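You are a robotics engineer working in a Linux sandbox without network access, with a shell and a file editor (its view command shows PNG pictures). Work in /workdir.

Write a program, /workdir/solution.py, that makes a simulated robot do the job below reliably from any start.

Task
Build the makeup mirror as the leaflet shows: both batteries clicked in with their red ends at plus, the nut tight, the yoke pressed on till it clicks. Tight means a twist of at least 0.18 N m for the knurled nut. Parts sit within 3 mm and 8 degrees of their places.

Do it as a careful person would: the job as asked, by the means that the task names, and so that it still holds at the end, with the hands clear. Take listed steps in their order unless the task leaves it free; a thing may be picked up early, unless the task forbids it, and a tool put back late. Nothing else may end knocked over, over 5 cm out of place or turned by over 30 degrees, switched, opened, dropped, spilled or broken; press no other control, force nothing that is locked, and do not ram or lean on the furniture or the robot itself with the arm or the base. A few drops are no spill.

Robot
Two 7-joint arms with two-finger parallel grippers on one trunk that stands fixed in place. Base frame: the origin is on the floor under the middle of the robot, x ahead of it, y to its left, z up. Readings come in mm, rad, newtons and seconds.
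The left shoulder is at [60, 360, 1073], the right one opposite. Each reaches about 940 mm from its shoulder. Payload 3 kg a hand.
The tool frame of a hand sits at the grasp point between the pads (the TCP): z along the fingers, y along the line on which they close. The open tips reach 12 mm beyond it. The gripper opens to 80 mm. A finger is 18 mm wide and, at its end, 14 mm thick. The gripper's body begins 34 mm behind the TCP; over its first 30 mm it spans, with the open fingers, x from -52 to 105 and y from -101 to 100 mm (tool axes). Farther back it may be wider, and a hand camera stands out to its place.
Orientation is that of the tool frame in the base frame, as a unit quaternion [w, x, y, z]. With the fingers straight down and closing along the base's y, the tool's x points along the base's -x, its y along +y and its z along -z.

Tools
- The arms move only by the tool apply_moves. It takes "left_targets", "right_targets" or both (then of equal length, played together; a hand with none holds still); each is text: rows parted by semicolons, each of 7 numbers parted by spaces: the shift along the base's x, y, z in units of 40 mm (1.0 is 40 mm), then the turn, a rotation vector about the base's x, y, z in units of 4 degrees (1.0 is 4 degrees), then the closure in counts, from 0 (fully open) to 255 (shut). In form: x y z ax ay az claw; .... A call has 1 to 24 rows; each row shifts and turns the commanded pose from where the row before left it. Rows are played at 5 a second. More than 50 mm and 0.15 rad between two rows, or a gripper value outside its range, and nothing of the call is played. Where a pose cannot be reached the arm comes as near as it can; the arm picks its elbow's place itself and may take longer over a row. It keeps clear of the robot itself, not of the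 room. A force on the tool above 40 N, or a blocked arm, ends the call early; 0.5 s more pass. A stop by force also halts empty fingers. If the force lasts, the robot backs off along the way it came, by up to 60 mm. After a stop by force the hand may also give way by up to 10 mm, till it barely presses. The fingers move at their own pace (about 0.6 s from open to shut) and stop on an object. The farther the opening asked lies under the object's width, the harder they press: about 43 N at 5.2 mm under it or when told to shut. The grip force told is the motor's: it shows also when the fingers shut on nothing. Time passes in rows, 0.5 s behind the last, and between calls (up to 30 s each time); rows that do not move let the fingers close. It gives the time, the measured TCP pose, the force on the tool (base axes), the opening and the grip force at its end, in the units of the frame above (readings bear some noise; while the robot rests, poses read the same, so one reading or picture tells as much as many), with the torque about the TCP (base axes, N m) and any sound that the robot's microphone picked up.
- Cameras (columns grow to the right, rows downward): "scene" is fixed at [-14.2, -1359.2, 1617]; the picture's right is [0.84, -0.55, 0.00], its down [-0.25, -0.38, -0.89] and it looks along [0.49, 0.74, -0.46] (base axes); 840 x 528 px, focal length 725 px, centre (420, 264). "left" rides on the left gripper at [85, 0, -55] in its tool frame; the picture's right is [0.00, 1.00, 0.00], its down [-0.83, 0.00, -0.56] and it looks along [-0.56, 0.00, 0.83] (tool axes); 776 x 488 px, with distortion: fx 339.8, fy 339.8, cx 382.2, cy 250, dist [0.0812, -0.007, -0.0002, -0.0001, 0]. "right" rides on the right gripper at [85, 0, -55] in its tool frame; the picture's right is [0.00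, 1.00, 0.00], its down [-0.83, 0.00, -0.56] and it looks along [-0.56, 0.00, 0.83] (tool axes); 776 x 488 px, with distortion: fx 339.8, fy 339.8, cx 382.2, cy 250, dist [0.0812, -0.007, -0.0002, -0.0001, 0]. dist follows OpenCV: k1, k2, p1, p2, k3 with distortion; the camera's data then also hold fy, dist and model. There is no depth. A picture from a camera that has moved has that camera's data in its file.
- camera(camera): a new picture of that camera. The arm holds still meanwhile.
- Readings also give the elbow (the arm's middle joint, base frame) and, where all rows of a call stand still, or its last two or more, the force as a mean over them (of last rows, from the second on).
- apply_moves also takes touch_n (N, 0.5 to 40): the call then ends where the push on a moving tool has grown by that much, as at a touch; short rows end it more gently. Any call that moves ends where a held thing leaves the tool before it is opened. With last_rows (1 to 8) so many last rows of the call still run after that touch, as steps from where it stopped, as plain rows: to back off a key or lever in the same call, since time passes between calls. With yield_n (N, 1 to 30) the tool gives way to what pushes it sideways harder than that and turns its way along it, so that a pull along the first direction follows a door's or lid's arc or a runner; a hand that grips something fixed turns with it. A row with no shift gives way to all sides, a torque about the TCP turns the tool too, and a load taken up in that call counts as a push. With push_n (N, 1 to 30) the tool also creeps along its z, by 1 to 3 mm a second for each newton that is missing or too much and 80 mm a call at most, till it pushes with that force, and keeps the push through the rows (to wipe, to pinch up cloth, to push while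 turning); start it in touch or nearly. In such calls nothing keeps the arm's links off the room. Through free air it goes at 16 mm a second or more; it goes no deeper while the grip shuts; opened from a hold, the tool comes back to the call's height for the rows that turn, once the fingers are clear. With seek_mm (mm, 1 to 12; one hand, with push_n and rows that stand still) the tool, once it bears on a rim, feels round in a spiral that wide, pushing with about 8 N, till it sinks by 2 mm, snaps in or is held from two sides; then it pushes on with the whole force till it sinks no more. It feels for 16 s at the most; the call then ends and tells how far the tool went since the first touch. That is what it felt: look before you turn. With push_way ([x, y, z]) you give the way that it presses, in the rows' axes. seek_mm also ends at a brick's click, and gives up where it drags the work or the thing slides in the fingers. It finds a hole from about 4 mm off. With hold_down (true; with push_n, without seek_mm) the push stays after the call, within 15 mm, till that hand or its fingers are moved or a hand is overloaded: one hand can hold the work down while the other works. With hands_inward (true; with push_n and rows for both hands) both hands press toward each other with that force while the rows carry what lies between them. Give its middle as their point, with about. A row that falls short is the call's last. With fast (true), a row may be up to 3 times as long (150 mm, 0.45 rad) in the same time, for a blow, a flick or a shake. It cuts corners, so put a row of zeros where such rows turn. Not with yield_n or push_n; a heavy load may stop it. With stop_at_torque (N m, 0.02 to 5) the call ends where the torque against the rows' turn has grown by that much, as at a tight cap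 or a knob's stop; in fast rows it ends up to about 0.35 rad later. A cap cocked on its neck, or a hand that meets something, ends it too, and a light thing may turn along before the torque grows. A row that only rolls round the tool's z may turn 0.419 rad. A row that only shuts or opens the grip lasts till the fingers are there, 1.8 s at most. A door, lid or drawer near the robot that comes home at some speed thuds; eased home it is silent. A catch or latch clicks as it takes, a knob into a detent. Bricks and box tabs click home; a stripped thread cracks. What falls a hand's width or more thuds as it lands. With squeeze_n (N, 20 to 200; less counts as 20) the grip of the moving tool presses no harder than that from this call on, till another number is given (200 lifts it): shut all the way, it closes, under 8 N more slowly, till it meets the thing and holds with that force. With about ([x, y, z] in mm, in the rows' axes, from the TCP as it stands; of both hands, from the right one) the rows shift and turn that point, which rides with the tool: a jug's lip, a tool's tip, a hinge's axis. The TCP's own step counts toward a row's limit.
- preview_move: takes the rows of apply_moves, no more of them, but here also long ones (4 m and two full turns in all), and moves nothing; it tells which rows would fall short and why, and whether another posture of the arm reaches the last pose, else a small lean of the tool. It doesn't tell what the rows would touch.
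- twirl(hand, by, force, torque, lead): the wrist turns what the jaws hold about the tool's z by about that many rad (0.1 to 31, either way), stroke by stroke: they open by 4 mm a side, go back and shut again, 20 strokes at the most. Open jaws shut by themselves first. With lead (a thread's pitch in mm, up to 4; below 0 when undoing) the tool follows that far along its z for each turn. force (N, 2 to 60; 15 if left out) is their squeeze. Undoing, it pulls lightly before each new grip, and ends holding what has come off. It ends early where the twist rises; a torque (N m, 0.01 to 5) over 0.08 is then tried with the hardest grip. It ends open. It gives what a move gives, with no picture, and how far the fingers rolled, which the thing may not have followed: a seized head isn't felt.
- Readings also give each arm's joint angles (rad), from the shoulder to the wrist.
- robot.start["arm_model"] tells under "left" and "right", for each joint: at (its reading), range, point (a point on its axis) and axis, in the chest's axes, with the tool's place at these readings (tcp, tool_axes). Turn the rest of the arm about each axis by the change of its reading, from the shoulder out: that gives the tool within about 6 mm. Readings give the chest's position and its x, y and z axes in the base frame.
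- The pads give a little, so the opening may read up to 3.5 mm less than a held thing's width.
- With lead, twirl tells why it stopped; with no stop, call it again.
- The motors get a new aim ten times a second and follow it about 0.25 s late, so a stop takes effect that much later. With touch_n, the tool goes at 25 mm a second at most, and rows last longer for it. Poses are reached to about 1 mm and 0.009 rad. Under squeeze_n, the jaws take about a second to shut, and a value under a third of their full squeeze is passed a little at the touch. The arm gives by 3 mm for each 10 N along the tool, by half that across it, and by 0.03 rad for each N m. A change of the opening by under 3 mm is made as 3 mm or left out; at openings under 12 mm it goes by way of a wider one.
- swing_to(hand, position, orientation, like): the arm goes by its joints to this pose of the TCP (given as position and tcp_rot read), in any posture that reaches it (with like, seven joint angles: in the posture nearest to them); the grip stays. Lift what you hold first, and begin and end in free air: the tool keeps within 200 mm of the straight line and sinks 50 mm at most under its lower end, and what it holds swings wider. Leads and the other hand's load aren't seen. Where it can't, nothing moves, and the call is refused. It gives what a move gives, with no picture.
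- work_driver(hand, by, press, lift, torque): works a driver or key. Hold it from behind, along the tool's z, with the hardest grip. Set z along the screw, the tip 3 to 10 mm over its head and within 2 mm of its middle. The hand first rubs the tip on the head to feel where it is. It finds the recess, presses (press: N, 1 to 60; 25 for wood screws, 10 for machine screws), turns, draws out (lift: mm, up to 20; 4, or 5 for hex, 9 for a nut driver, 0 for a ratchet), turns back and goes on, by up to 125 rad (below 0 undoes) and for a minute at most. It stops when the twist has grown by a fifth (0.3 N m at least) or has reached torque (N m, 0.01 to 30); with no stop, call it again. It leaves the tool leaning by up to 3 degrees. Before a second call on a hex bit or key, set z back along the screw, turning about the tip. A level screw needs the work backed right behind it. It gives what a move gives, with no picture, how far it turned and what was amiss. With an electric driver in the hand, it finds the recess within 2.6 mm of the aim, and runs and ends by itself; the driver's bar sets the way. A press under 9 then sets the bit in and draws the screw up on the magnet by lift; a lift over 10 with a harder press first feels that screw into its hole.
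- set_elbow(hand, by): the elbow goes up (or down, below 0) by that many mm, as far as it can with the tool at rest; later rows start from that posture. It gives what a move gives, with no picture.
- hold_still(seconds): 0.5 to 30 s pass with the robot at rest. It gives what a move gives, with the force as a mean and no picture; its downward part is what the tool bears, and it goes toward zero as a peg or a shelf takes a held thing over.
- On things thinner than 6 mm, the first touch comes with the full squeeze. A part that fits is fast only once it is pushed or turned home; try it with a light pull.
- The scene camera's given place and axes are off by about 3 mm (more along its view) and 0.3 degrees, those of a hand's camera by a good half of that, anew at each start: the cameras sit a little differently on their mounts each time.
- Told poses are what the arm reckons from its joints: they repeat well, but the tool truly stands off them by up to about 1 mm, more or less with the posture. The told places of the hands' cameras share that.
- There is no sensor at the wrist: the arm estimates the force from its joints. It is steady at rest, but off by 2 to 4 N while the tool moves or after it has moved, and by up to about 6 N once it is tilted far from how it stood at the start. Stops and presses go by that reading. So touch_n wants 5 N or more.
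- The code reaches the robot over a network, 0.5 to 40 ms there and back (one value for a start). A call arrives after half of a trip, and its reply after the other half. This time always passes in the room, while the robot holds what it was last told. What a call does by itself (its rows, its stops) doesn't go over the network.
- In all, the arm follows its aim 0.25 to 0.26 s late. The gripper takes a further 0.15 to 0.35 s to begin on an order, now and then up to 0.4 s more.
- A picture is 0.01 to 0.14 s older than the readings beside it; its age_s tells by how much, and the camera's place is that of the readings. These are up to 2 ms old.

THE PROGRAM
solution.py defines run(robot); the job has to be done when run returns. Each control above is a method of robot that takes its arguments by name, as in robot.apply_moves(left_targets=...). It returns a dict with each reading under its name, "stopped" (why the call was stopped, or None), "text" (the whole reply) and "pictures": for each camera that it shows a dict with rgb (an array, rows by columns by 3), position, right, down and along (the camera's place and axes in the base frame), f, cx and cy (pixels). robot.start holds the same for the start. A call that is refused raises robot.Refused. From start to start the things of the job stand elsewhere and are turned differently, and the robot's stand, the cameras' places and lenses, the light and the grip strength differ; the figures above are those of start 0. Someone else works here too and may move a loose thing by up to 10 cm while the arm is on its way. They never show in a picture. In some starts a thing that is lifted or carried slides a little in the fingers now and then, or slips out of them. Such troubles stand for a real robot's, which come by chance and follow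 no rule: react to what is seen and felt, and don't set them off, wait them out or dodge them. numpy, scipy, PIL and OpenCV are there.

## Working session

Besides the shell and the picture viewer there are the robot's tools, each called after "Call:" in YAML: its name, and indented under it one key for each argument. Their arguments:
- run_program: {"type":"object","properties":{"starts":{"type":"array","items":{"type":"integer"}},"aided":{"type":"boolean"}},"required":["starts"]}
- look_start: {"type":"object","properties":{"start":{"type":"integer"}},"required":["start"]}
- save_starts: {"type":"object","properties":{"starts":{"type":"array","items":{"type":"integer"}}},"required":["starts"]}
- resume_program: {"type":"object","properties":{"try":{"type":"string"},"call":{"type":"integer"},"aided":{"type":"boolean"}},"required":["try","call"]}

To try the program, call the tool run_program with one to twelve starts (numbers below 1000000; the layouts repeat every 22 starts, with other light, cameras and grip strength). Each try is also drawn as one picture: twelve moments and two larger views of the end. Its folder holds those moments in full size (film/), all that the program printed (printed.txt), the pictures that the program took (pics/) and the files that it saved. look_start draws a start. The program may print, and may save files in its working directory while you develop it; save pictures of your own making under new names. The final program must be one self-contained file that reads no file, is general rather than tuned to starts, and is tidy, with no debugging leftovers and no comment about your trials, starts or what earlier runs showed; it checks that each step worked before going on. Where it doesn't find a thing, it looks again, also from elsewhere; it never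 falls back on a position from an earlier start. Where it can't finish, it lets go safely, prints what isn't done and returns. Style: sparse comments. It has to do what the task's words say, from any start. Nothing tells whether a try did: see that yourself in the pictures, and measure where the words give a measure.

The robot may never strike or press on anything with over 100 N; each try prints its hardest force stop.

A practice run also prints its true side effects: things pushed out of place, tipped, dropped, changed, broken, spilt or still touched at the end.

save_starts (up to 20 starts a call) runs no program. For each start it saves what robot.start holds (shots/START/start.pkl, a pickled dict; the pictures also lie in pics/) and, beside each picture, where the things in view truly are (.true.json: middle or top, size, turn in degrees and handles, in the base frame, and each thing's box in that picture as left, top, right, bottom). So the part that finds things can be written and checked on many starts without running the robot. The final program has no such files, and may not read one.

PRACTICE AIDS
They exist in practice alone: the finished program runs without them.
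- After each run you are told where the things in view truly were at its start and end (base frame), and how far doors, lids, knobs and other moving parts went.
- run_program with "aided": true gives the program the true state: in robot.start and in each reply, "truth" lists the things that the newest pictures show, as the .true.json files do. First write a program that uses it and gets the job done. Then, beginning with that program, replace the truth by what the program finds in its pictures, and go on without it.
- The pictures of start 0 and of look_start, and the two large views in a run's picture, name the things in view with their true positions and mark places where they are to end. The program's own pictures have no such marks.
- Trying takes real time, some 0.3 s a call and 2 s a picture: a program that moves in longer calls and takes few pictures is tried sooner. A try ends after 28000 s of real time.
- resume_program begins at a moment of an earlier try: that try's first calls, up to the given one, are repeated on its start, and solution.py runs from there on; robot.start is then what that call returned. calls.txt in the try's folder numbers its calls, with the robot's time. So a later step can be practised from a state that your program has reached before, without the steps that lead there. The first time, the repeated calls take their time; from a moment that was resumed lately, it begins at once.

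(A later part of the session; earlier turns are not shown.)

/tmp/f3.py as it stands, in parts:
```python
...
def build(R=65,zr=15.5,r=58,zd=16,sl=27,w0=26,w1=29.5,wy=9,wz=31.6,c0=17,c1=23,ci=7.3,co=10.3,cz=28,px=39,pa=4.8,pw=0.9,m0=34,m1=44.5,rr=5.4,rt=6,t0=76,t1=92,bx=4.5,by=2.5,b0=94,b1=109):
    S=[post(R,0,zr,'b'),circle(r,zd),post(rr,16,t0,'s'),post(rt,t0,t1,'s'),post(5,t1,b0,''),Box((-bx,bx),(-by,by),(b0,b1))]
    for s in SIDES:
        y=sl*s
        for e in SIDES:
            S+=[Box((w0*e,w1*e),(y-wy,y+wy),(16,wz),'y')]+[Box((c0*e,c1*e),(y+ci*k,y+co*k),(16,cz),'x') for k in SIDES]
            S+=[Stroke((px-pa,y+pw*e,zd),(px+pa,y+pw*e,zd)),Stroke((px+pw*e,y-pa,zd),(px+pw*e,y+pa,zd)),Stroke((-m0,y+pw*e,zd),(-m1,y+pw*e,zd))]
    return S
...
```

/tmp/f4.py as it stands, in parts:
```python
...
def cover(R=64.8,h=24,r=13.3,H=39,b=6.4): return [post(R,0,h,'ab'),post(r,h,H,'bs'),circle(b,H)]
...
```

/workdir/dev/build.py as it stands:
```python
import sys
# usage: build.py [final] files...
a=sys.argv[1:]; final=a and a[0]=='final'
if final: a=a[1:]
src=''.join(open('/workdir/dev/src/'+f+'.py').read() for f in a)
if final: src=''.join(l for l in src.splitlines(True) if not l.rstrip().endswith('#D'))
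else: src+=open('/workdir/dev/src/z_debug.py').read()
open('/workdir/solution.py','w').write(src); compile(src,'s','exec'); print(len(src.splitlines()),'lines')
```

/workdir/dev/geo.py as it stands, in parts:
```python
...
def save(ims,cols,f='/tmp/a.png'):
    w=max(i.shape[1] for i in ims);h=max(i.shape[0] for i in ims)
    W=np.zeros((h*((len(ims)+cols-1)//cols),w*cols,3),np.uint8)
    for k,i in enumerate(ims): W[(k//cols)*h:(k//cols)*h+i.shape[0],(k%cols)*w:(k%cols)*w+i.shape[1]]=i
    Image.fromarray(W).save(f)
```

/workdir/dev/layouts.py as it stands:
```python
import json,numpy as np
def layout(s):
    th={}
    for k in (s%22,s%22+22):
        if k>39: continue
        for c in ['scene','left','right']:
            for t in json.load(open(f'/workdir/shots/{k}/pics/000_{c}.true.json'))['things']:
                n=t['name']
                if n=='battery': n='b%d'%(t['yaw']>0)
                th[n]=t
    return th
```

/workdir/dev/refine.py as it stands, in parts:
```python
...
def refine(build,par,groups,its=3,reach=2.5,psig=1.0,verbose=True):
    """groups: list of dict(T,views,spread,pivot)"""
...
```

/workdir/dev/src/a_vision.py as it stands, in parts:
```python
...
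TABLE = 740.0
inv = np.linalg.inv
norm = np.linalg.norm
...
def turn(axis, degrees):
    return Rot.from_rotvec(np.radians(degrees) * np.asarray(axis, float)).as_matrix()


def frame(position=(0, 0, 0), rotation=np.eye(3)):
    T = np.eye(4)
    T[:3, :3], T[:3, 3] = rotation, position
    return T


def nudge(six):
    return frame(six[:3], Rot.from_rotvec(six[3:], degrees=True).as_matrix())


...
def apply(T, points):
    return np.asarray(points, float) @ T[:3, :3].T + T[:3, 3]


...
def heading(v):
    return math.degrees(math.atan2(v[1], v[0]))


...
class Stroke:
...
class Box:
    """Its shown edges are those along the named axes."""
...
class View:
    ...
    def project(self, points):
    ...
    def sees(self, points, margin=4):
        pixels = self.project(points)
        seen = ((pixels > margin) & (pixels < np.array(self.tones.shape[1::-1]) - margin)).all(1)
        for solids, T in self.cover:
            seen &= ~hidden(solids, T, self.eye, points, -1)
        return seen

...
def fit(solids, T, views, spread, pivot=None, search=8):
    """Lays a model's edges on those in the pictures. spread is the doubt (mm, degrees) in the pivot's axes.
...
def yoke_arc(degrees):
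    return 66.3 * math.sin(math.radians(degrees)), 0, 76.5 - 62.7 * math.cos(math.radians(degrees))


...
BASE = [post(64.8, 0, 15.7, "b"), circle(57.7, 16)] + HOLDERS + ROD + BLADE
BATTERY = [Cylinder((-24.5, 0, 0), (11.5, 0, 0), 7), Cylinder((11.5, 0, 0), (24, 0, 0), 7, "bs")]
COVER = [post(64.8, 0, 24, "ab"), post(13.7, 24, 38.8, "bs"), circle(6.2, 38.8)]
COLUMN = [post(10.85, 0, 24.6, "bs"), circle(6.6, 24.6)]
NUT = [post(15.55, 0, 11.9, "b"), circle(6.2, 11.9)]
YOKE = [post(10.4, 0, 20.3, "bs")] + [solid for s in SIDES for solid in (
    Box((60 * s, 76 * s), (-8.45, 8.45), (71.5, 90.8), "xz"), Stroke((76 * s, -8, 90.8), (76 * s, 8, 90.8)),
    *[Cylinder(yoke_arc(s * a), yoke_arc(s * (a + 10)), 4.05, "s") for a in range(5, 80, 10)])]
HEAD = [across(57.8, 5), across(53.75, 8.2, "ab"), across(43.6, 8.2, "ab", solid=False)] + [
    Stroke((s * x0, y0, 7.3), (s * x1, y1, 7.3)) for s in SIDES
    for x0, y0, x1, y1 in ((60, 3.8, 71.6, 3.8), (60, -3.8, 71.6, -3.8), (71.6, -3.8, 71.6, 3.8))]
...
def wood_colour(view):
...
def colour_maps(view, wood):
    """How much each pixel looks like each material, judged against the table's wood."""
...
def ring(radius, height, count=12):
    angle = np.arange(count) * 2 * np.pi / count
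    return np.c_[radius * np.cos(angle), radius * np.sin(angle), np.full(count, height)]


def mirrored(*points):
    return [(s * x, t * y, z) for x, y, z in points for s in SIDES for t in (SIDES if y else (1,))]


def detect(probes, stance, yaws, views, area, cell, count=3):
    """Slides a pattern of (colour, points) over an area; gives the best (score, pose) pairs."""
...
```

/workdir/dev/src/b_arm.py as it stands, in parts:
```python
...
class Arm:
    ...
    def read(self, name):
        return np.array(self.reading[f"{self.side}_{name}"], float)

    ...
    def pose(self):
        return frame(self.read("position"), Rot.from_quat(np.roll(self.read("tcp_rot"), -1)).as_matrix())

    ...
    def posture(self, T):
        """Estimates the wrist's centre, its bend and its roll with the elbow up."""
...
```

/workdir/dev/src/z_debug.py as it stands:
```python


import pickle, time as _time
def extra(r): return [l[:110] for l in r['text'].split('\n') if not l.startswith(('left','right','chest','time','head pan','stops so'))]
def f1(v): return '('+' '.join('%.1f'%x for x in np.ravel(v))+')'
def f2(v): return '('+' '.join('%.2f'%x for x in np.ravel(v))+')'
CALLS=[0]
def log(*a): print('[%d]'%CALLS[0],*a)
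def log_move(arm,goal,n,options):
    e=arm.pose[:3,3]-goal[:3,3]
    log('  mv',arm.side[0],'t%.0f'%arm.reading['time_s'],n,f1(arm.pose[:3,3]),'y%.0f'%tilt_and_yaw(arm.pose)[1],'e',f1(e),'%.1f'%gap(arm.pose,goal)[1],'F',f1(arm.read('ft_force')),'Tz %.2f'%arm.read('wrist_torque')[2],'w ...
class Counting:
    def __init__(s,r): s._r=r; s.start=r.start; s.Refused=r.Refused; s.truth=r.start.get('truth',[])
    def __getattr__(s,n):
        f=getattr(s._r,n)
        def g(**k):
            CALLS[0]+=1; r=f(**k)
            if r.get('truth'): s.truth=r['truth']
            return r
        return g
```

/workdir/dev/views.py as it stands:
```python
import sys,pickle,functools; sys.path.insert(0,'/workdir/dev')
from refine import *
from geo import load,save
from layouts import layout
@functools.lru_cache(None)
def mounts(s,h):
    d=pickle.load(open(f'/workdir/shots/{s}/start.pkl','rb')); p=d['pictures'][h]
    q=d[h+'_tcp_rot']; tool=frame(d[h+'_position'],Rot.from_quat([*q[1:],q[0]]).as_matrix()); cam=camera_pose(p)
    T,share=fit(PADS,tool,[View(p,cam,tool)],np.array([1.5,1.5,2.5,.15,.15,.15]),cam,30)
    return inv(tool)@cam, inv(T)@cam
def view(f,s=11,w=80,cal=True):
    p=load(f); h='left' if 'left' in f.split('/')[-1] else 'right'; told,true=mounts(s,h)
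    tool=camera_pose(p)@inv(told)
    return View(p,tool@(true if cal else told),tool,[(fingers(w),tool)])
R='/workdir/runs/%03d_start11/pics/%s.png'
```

View /tmp/a.png

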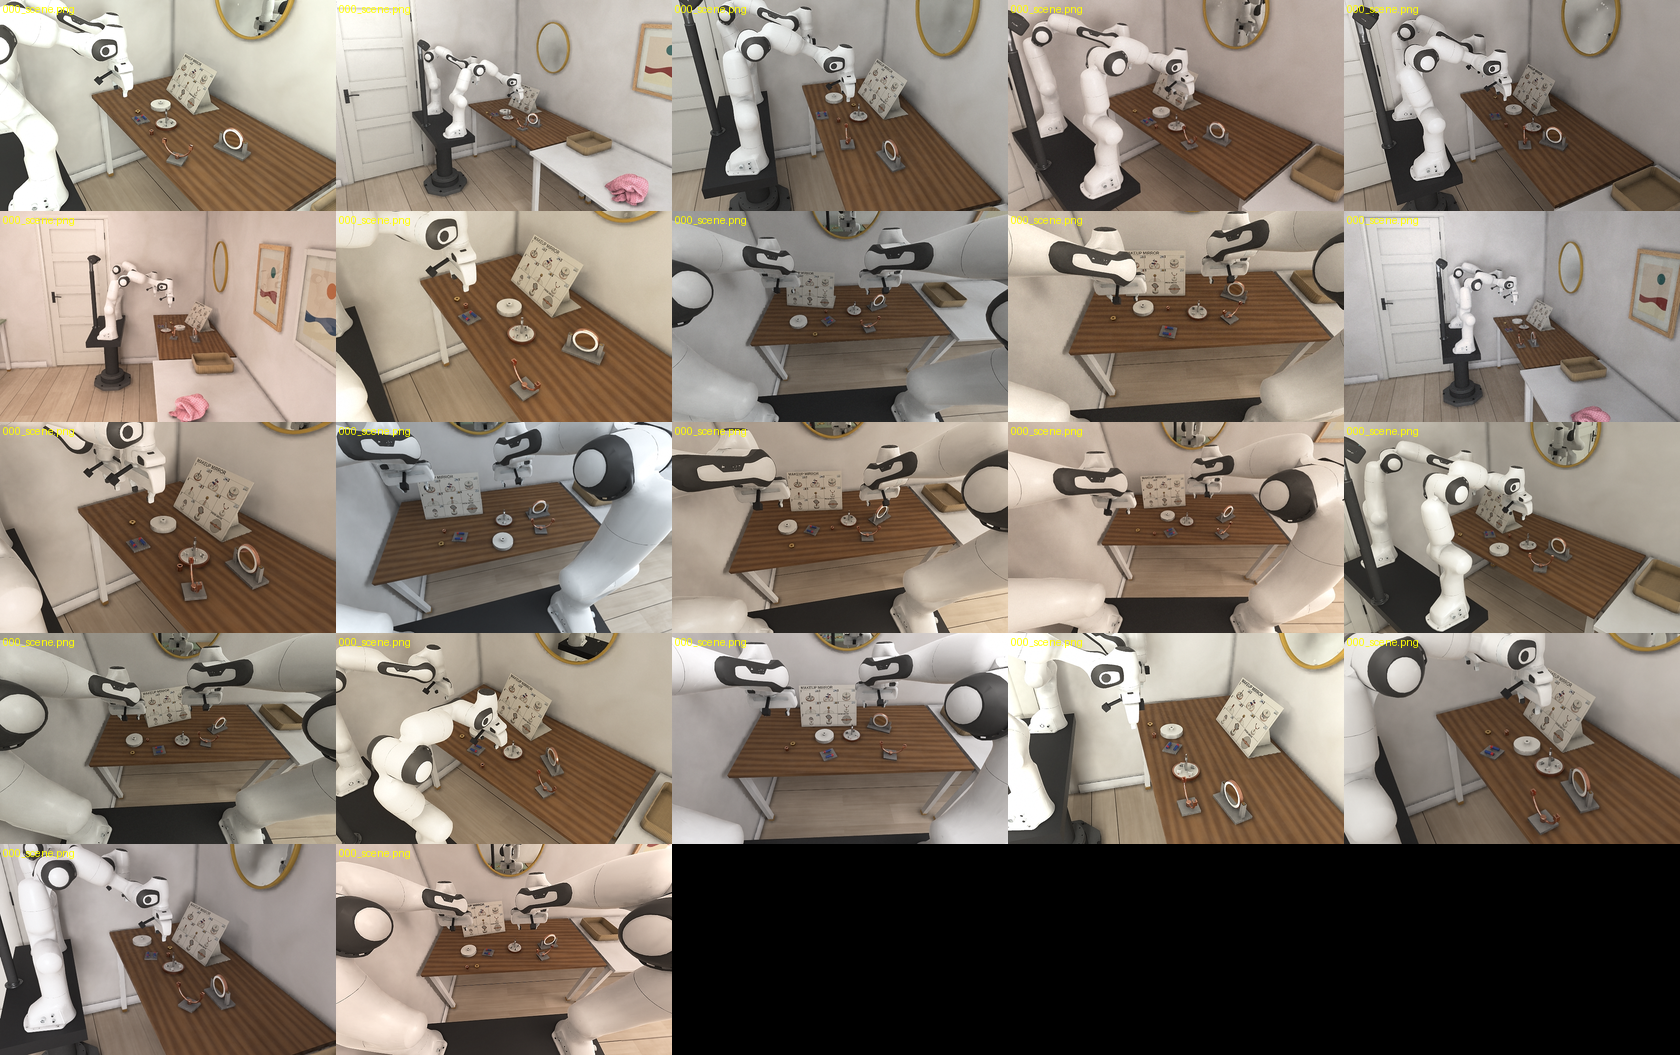

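```bash
cd /workdir
python3 - <<'E'
import sys,glob; sys.path.insert(0,'/workdir/dev')
from views import *
ims=[]
for s in (4,9):
  for f in sorted(glob.glob(f'/workdir/runs/013_start{s}/pics/*.png'))[3:]:
    if '004' in f: continue
    v=view(f,s); c=colour_maps(v,wood_colour(v)); im=np.zeros((488,776,3))
    for k,col in dict(copper=(255,120,0),brass=(255,255,0),blue=(0,0,255),red=(255,0,0),white=(255,255,255),grey=(0,140,140),wood=(0,70,0)).items(): im+=c[k][...,None]*col
    ims+=[cv2.resize(x[::-1,::-1].copy(),None,fx=.68,fy=.68,interpolation=cv2.INTER_AREA) for x in([v.picture['rgb']] if s==4 else [])+[np.clip(im,0,255).astype(np.uint8)]]
save([ims[i] for i in (0,2,4,1,3,5,6,7,8)],3)
# leaflet shape
def leaf(w=210,h=265,d=96,y0=0): return [Stroke((-w,y0,0),(w,y0,0)),Stroke((-w,d,h),(w,d,h)),Stroke((-w,y0,0),(-w,d,h)),Stroke((w,y0,0),(w,d,h))]
G=[]
for s in (4,7):
    t=layout(s)['mirror leaflet']; T=frame((*t['centre'][:2],740),turn(Z,t['yaw']))@frame((0,-96.5,0))
    G.append(dict(T=T,views=[view(f,s) for f in sorted(glob.glob(f'/workdir/runs/013_start{s}/pics/*.png')) if 'scene' not in f],spread=np.array([1,1,.5,.1,.1,.5]),search=8,min=0))
refine(leaf,dict(w=210,h=265,d=110,y0=0),G,8,reach=12,psig=30)
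E
```

```text
0 share 0.679 min 0.63 res 1.214 w=210.78, h=254.85, d=134.45, y0=1.92
1 share 0.778 min 0.72 res 0.754 w=211.29, h=248.16, d=142.38, y0=1.56
2 share 0.811 min 0.72 res 0.629 w=211.34, h=246.68, d=142.27, y0=1.51
3 share 0.809 min 0.71 res 0.629 w=211.34, h=246.60, d=142.25, y0=1.50
4 share 0.809 min 0.71 res 0.628 w=211.34, h=246.59, d=142.25, y0=1.50
5 share 0.809 min 0.71 res 0.629 w=211.34, h=246.59, d=142.25, y0=1.50
6 share 0.811 min 0.71 res 0.628 w=211.34, h=246.60, d=142.23, y0=1.50
7 share 0.811 min 0.71 res 0.628 w=211.34, h=246.61, d=142.23, y0=1.50
  sigma w 0.12 h 26.06 d 14.90 y0 0.74
```

View /tmp/a.png

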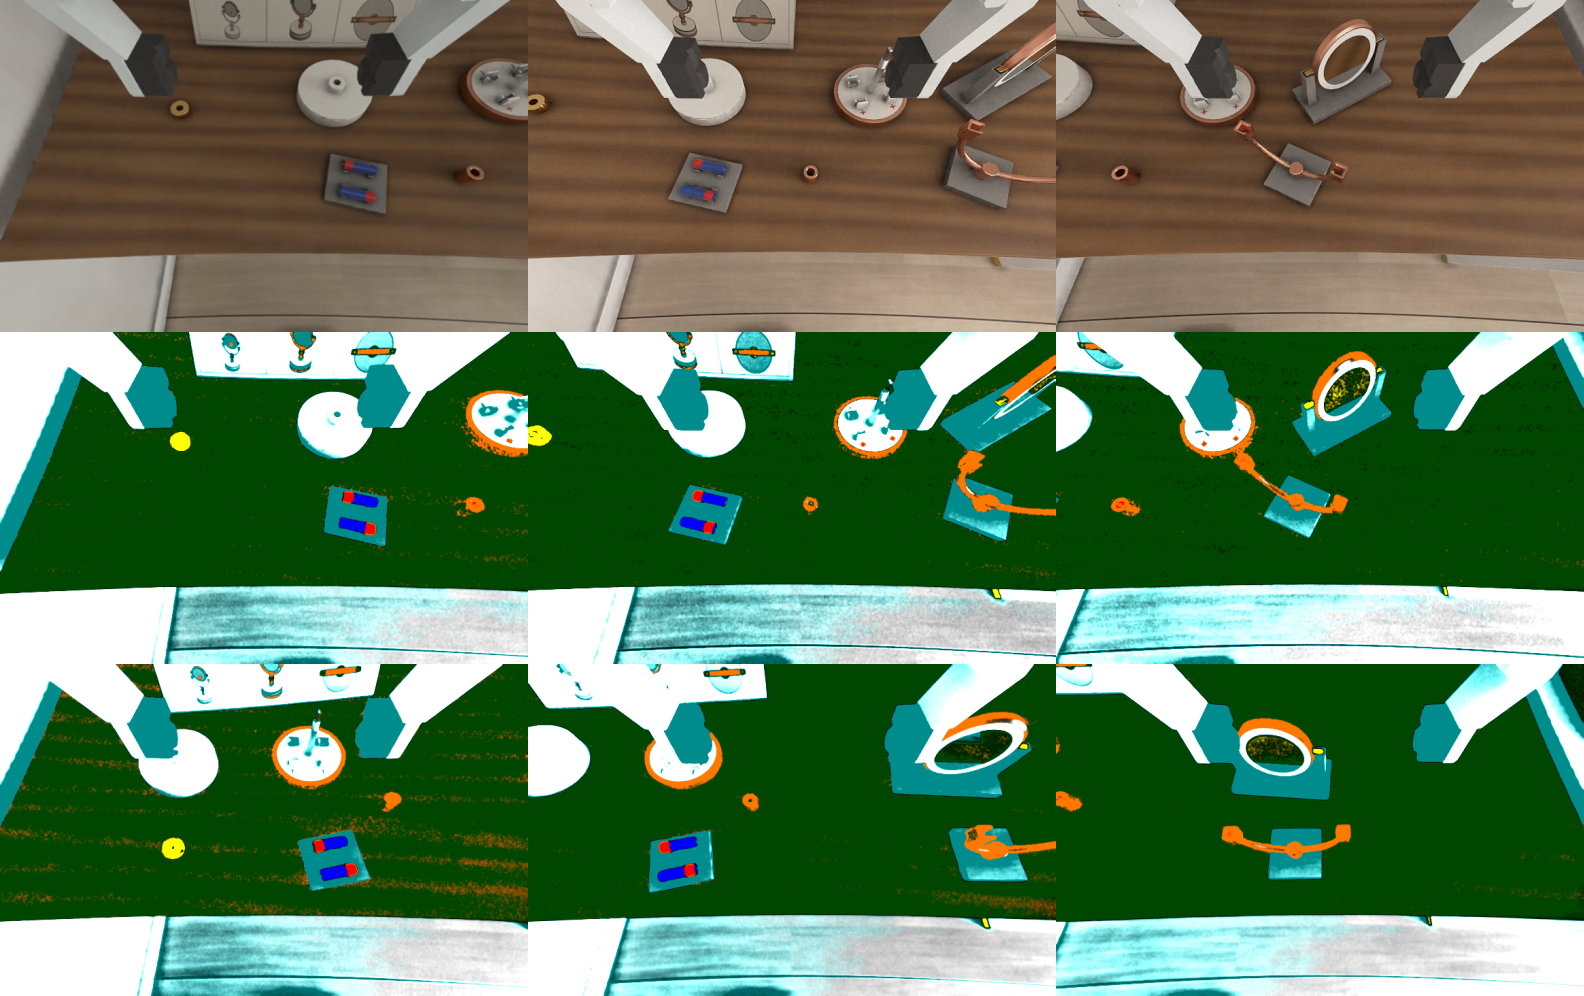

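```bash
cd /workdir; cat > dev/src/a2_parts.py <<'E'


# ---------------------------------------------------------------- finding the parts

def on_table(height, rotation=np.eye(3)):
    return frame((0, 0, TABLE + height), rotation)


def upright_ring(radius, y, angles):
    return [(radius * math.sin(a), y, radius * math.cos(a)) for a in np.radians(angles)]


def grid_of(xs, ys, zs):
    return np.stack(np.meshgrid(xs, ys, zs), -1).reshape(-1, 3).astype(float)


SHEET = frame((0, 0, 0), turn(X, -30))
LEAFLET = [Box((-211, 211), (0, 2), (0, 305))]
BATTERY_COLOURS = [("blue", grid_of(range(-20, 8, 6), 0, 0)), ("red", grid_of((15, 19, 22), 0, 0)),
                   ("no blue", grid_of((-18, -6, 6), (-12, 12), 0))]
YOKE_COLOURS = [("copper", [yoke_arc(a) for a in range(-75, 76, 10)]), ("copper", ring(6, 18, 6)),
                ("copper", mirrored((74.5, 0, 90), (68, 7, 90), (62, 7, 90)))]

# For each thing: its solids and the ways it may lie, each as (colour pattern, stance, yaws to try).
THINGS = {
    "leaflet": (LEAFLET, [([("white", grid_of(range(-200, 201, 50), 0, (8, 40))), ("white", grid_of((-204, 204), 0, (8, 40))),
                            ("wood", grid_of(range(-200, 201, 25), -9, -5)), ("no white", grid_of((-220, 220), -2, (-3, 3)))],
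                           on_table(0) @ SHEET, range(-135, -44, 2))]),
    "base": (BASE, [([("copper", ring(61.5, 16, 16)), ("white", ring(53, 16, 16)), ("no white", ring(70, 16))],
                     on_table(0), [0])]),
    "head": (HEAD, [([("copper", upright_ring(58, 0, range(-70, 71, 14))),
                      ("white", upright_ring(49, 8, range(0, 360, 20))),
                      ("no white", upright_ring(38, 8, range(0, 360, 30))), ("no wood", mirrored((66, 0, 7)))],
                     on_table(73), range(0, 360, 5))]),
    "yoke": (YOKE, [(YOKE_COLOURS + [("no copper", mirrored((18, 14, 16), (35, 14, 24), (48, 14, 34)))],
                     on_table(12), range(0, 180, 3))]),
    "cover": (COVER, [([("white", np.r_[ring(60, 24, 16), ring(35, 24, 8)]), ("no white", ring(80, 14, 16)),
                        ("no copper", ring(66, 20, 16)), ("white", ring(30, 24, 16))], on_table(0), [0])]),
    "battery": (BATTERY, [(BATTERY_COLOURS, on_table(15), range(0, 360, 10))]),
    "nut": (NUT, [([("brass", ring(11, 12)), ("no brass", ring(22, 10)), ("no white", ring(26, 10))], on_table(0), [0])]),
    "column": (COLUMN, [([("copper", np.r_[ring(8.8, 24, 8), ring(4, 6, 4)]), ("dark", ring(2, 24, 4)),
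                          ("no copper", ring(19, 20)), ("no white", ring(26, 12))], on_table(0), [0])]),
}
ON_TABLE = np.array([4, 4, 0.8, 0.2, 0.2, 4])
ROUND = ("cover", "column", "nut")
WHOLE_TABLE = (400, 1130), (-720, 480)


def upright_pivot(T):
    return frame(T[:3, 3])


def sightings(name, views, area=WHOLE_TABLE, count=3):
    """The places where a thing seems to be, as (merit, pose), the best first."""
    solids, stances = THINGS[name]
    found = []
    for pattern, stance, yaws in stances:
        for score, T in detect(pattern, stance, yaws, views, area, 3, count):
            if score > 0.6:
                near = sorted(views, key=lambda view: norm(view.eye - T[:3, 3]))[:4]
                T, share = fit(solids, T, near, ON_TABLE, upright_pivot(T))
                found.append((score ** 2 * share, T))
    return sorted(found, key=lambda pair: -pair[0])
E
cat > /tmp/f8.py <<'E'
import sys,glob,time; sys.path.insert(0,'/workdir/dev')
import views
from views import *
exec(open('/workdir/dev/src/a2_parts.py').read())
N=dict(leaflet='mirror leaflet',base='mirror base',head='mirror head',yoke='yoke',cover='battery cover',battery='b0',nut='knurled nut',column='column')
for s in map(int,sys.argv[1:]):
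  L=layout(s); V=[view(f,s) for f in sorted(glob.glob(f'/workdir/runs/013_start{s}/pics/*.png')) if 'scene' not in f and '004' not in f]
  for v in V: v.colours=colour_maps(v,wood_colour(v))
  out=[];t0=time.time()
  for n in THINGS:
    f=sightings(n,V)
    if not f: out.append(n+' NONE'); continue
    if n in('leaflet','base','head','yoke'):
        for v in V: v.cover.append(([x for x in THINGS[n][0]],f[0][1]))
    if n=='leaflet': out.append('leaf %.2f (%d %d %d)'%(f[0][0],*f[0][1][:2,3],heading(f[0][1][:,0]))); continue
    d=[min(norm(T[:2,3]-L[k]['centre'][:2]) for k in ([N[n]] if n!='battery' else ['b0','b1'])) for _,T in f]
    good=[sc for (sc,_),e in zip(f,d) if e<8]; bad=[sc for (sc,_),e in zip(f,d) if e>30]
    out.append('%s %.2f/%.2f e%.1f%s'%(n[:4],good[n=='battery'] if good else 0,bad[0] if bad else 0,d[0],'' if d[0]<8 else '!!'))
  print(s,' | '.join(out),'%.1fs'%(time.time()-t0),flush=True)
E
python3 /tmp/f8.py $(seq 0 10)
```

```text
0 leaf 0.75 (1014 90 -98) | base 0.59/0.00 e1.2 | head 0.34/0.09 e1.2 | yoke 0.50/0.00 e1.2 | cove 0.83/0.00 e0.9 | batt 0.71/0.07 e0.2 | nut 0.78/0.00 e0.8 | colu 0.58/0.05 e0.4 19.9s
1 leaf 0.70 (936 -13 -86) | base 0.49/0.00 e0.7 | head 0.55/0.05 e0.1 | yoke 0.44/0.15 e0.7 | cove 0.87/0.00 e0.7 | batt 0.78/0.00 e0.2 | nut 0.92/0.00 e0.9 | colu 0.64/0.03 e1.0 19.4s
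2 leaf 0.56 (874 65 -85) | base 0.49/0.00 e1.7 | head 0.73/0.08 e2.3 | yoke 0.58/0.00 e2.2 | cove 0.78/0.00 e1.3 | batt 0.65/0.00 e0.3 | nut 0.69/0.00 e1.4 | colu 0.69/0.03 e1.6 18.9s
3 leaf 0.78 (891 151 -95) | base 0.53/0.00 e0.4 | head 0.71/0.07 e0.4 | yoke 0.48/0.00 e0.2 | cove 0.85/0.00 e1.5 | batt 0.77/0.00 e0.4 | nut 0.89/0.10 e1.4 | colu 0.67/0.01 e0.9 19.1s
4 leaf 0.60 (891 85 -92) | base 0.68/0.00 e0.7 | head 0.74/0.07 e0.5 | yoke 0.58/0.00 e0.5 | cove 0.78/0.00 e1.5 | batt 0.71/0.00 e0.7 | nut 0.65/0.00 e3.8 | colu 0.67/0.04 e1.0 18.5s
5 leaf 0.76 (992 -90 -74) | base 0.53/0.00 e2.0 | head 0.58/0.11 e2.5 | yoke 0.46/0.00 e0.4 | cove 0.64/0.00 e1.1 | batt 0.65/0.00 e1.5 | nut 0.82/0.16 e1.0 | colu 0.46/0.00 e1.5 19.3s
6 leaf 0.60 (1013 70 -93) | base 0.49/0.00 e1.5 | head 0.32/0.10 e2.6 | yoke 0.52/0.00 e0.9 | cove 0.83/0.00 e2.0 | batt 0.76/0.00 e0.5 | nut 0.82/0.00 e1.3 | colu 0.74/0.07 e0.7 19.0s
7 leaf 0.77 (873 195 -99) | base 0.48/0.00 e1.3 | head 0.72/0.00 e1.5 | yoke 0.52/0.00 e1.2 | cove 0.73/0.00 e0.4 | batt 0.63/0.00 e0.8 | nut 0.81/0.00 e0.8 | colu 0.43/0.00 e1.7 19.0s
8 leaf 0.64 (886 72 -93) | base 0.68/0.00 e3.5 | head 0.60/0.00 e3.3 | yoke 0.53/0.00 e2.5 | cove 0.79/0.00 e4.2 | batt 0.74/0.00 e2.5 | nut 0.88/0.00 e3.0 | colu 0.58/0.08 e4.6 19.3s
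9 leaf 0.82 (900 140 -83) | base 0.70/0.00 e1.7 | head 0.79/0.09 e0.5 | yoke 0.49/0.00 e0.9 | cove 0.81/0.00 e2.1 | batt 0.76/0.00 e0.7 | nut 0.86/0.00 e1.3 | colu 0.68/0.04 e0.9 20.1s
10 leaf 0.67 (936 24 -94) | base 0.54/0.00 e0.9 | head 0.67/0.00 e0.7 | yoke 0.53/0.00 e1.0 | cove 0.73/0.00 e2.9 | batt 0.60/0.00 e2.4 | nut 0.72/0.07 e2.7 | colu 0.57/0.05 e0.7 21.3s
```

```bash
cd /workdir; cat > /tmp/f9.py <<'E'
import sys,glob,time; sys.path.insert(0,'/workdir/dev')
from views import *
def poses(L):
    def at(n,dz=0): t=L[n]; return frame((*t['centre'][:2],t['foot_top_z'][0]+dz),turn(Z,t['yaw']))
    return [(BASE,at('mirror base')),(COVER,at('battery cover')),(COLUMN,at('column')),(NUT,at('knurled nut')),(YOKE,at('yoke')),(HEAD,at('mirror head',58)),(BATTERY,at('b0',8)),(BATTERY,at('b1',8))]
out=[]
for s in range(40):
  L=layout(s)
  for h in('left','right'):
    fs=[f for f in sorted(glob.glob(f'/workdir/runs/013_start{s}/pics/*{h}.png')) if '004' not in f] or [f'/workdir/shots/{s}/pics/000_{h}.png']
    V=[view(f,s) for f in fs]
    # camera rotation about the TCP (keeps the finger calibration) + translation with tight prior
    H=np.diag(np.array([.3,.3,.3,1,1,1.])**-2); g=np.zeros(6); n=0
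    for v in V:
      piv=frame(v.tool[:3,3],v.pose[:3,:3])
      for m,T in poses(L):
        T2,sh=fit(m,T,[v],np.array([4,4,4,.5,.5,1.]),frame(T[:3,3]),8)
        if sh<.5 or not v.sees(T[None,:3,3]+(0,0,15))[0]: continue
        c=np.array([[0,0,15.]]); px=v.project(apply(T,c))[0]; r=v.project(apply(T2,c))[0]-px
        J=np.stack([(v.project(apply(piv@nudge(e)@inv(piv)@T,c))[0]-px)*10 for e in .1*np.eye(6)],1)
        H+=J.T@J/.6**2; g+=J.T@r/.6**2; n+=1
    x=np.linalg.solve(H,g)
    if n>=4: out.append(x)
    if s<11: print(s,h,n,x)
out=np.array(out); print(len(out),out.mean(0),out.std(0),np.abs(out).max(0))
E
python3 /tmp/f9.py
```

```text
0 left 12 [ 0.04 -0.02 -0.01 -0.15 -0.16  0.03]
0 right 15 [-0.02 -0.04  0.47 -0.03  0.06 -0.24]
1 left 12 [-0.06 -0.03  0.18  0.17  0.03 -0.02]
1 right 15 [ 0.09 -0.26  0.93  0.15  0.03  0.02]
2 left 12 [-0.02 -0.09  0.13 -0.1  -0.14  0.18]
2 right 16 [-0.08 -0.36  0.36  0.36 -0.02  0.03]
3 left 12 [-0.17 -0.07  0.14 -0.08 -0.12  0.09]
3 right 19 [-0.11 -0.21  0.87 -0.   -0.05 -0.02]
4 left 12 [ 0.1  -0.02  0.2   0.3   0.02 -0.06]
4 right 17 [-0.07 -0.17  0.3   0.04  0.05 -0.02]
5 left 11 [ 0.05  0.04 -0.09 -0.14  0.08  0.06]
5 right 14 [ 0.06 -0.23  0.7  -0.05 -0.02  0.49]
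6 left 11 [-0.02 -0.13  0.14 -0.08 -0.17  0.21]
6 right 16 [-0.03 -0.09  0.09  0.11 -0.03  0.01]
7 left 11 [-0.1  -0.08  0.32 -0.03  0.13  0.11]
7 right 16 [-0.06 -0.09  0.16  0.01 -0.19  0.09]
8 left 12 [ 0.13 -0.11  0.09  0.4  -0.2   0.21]
8 right 15 [-0.09 -0.14  0.49  0.57 -0.01 -0.17]
9 left 12 [ 0.01 -0.13  0.13  0.07 -0.1   0.08]
9 right 16 [-0.15 -0.21  0.42  0.1   0.01  0.  ]
10 left 12 [ 0.15 -0.17 -0.    0.36  0.06  0.1 ]
10 right 18 [-0.32 -0.04 -0.01  0.1   0.11  0.01]
80 [-0.01 -0.08  0.17  0.13 -0.02  0.02] [0.08 0.08 0.18 0.15 0.11 0.12] [0.32 0.36 0.93 0.57 0.31 0.49]
```

```bash
cd /workdir; python3 - <<'E'
s=open('/tmp/f9.py').read()
s=s.replace("out=[]\n","out=[];HH=np.zeros((6,6));GG=np.zeros(6)\n",1).replace("H=np.diag(np.array([.3,.3,.3,1,1,1.])**-2)","P0=np.diag(np.array([.5,.5,.5,.15,.15,.15])**-2);H=P0.copy()")
s=s.replace("    if n>=4: out.append(x)\n","    D=H-P0; HH+=D-D@inv(H)@D; GG+=g-D@inv(H)@g\n    if n>=4: out.append(x)\n").replace("    if s<11: print(s,h,n,x)\n","")
s+="print('common',np.linalg.solve(HH,GG),np.sqrt(np.diag(inv(HH))))\n"
open('/tmp/f9.py','w').write(s)
E
python3 /tmp/f9.py
```

```text
80 [-0.05 -0.31  0.28  0.09 -0.01  0.02] [0.17 0.22 0.25 0.11 0.1  0.09] [0.55 0.97 1.13 0.46 0.26 0.45]
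common [-0.2  -1.06  0.71 -0.01 -0.01  0.01] [0.12 0.16 0.1  0.03 0.02 0.02]
```

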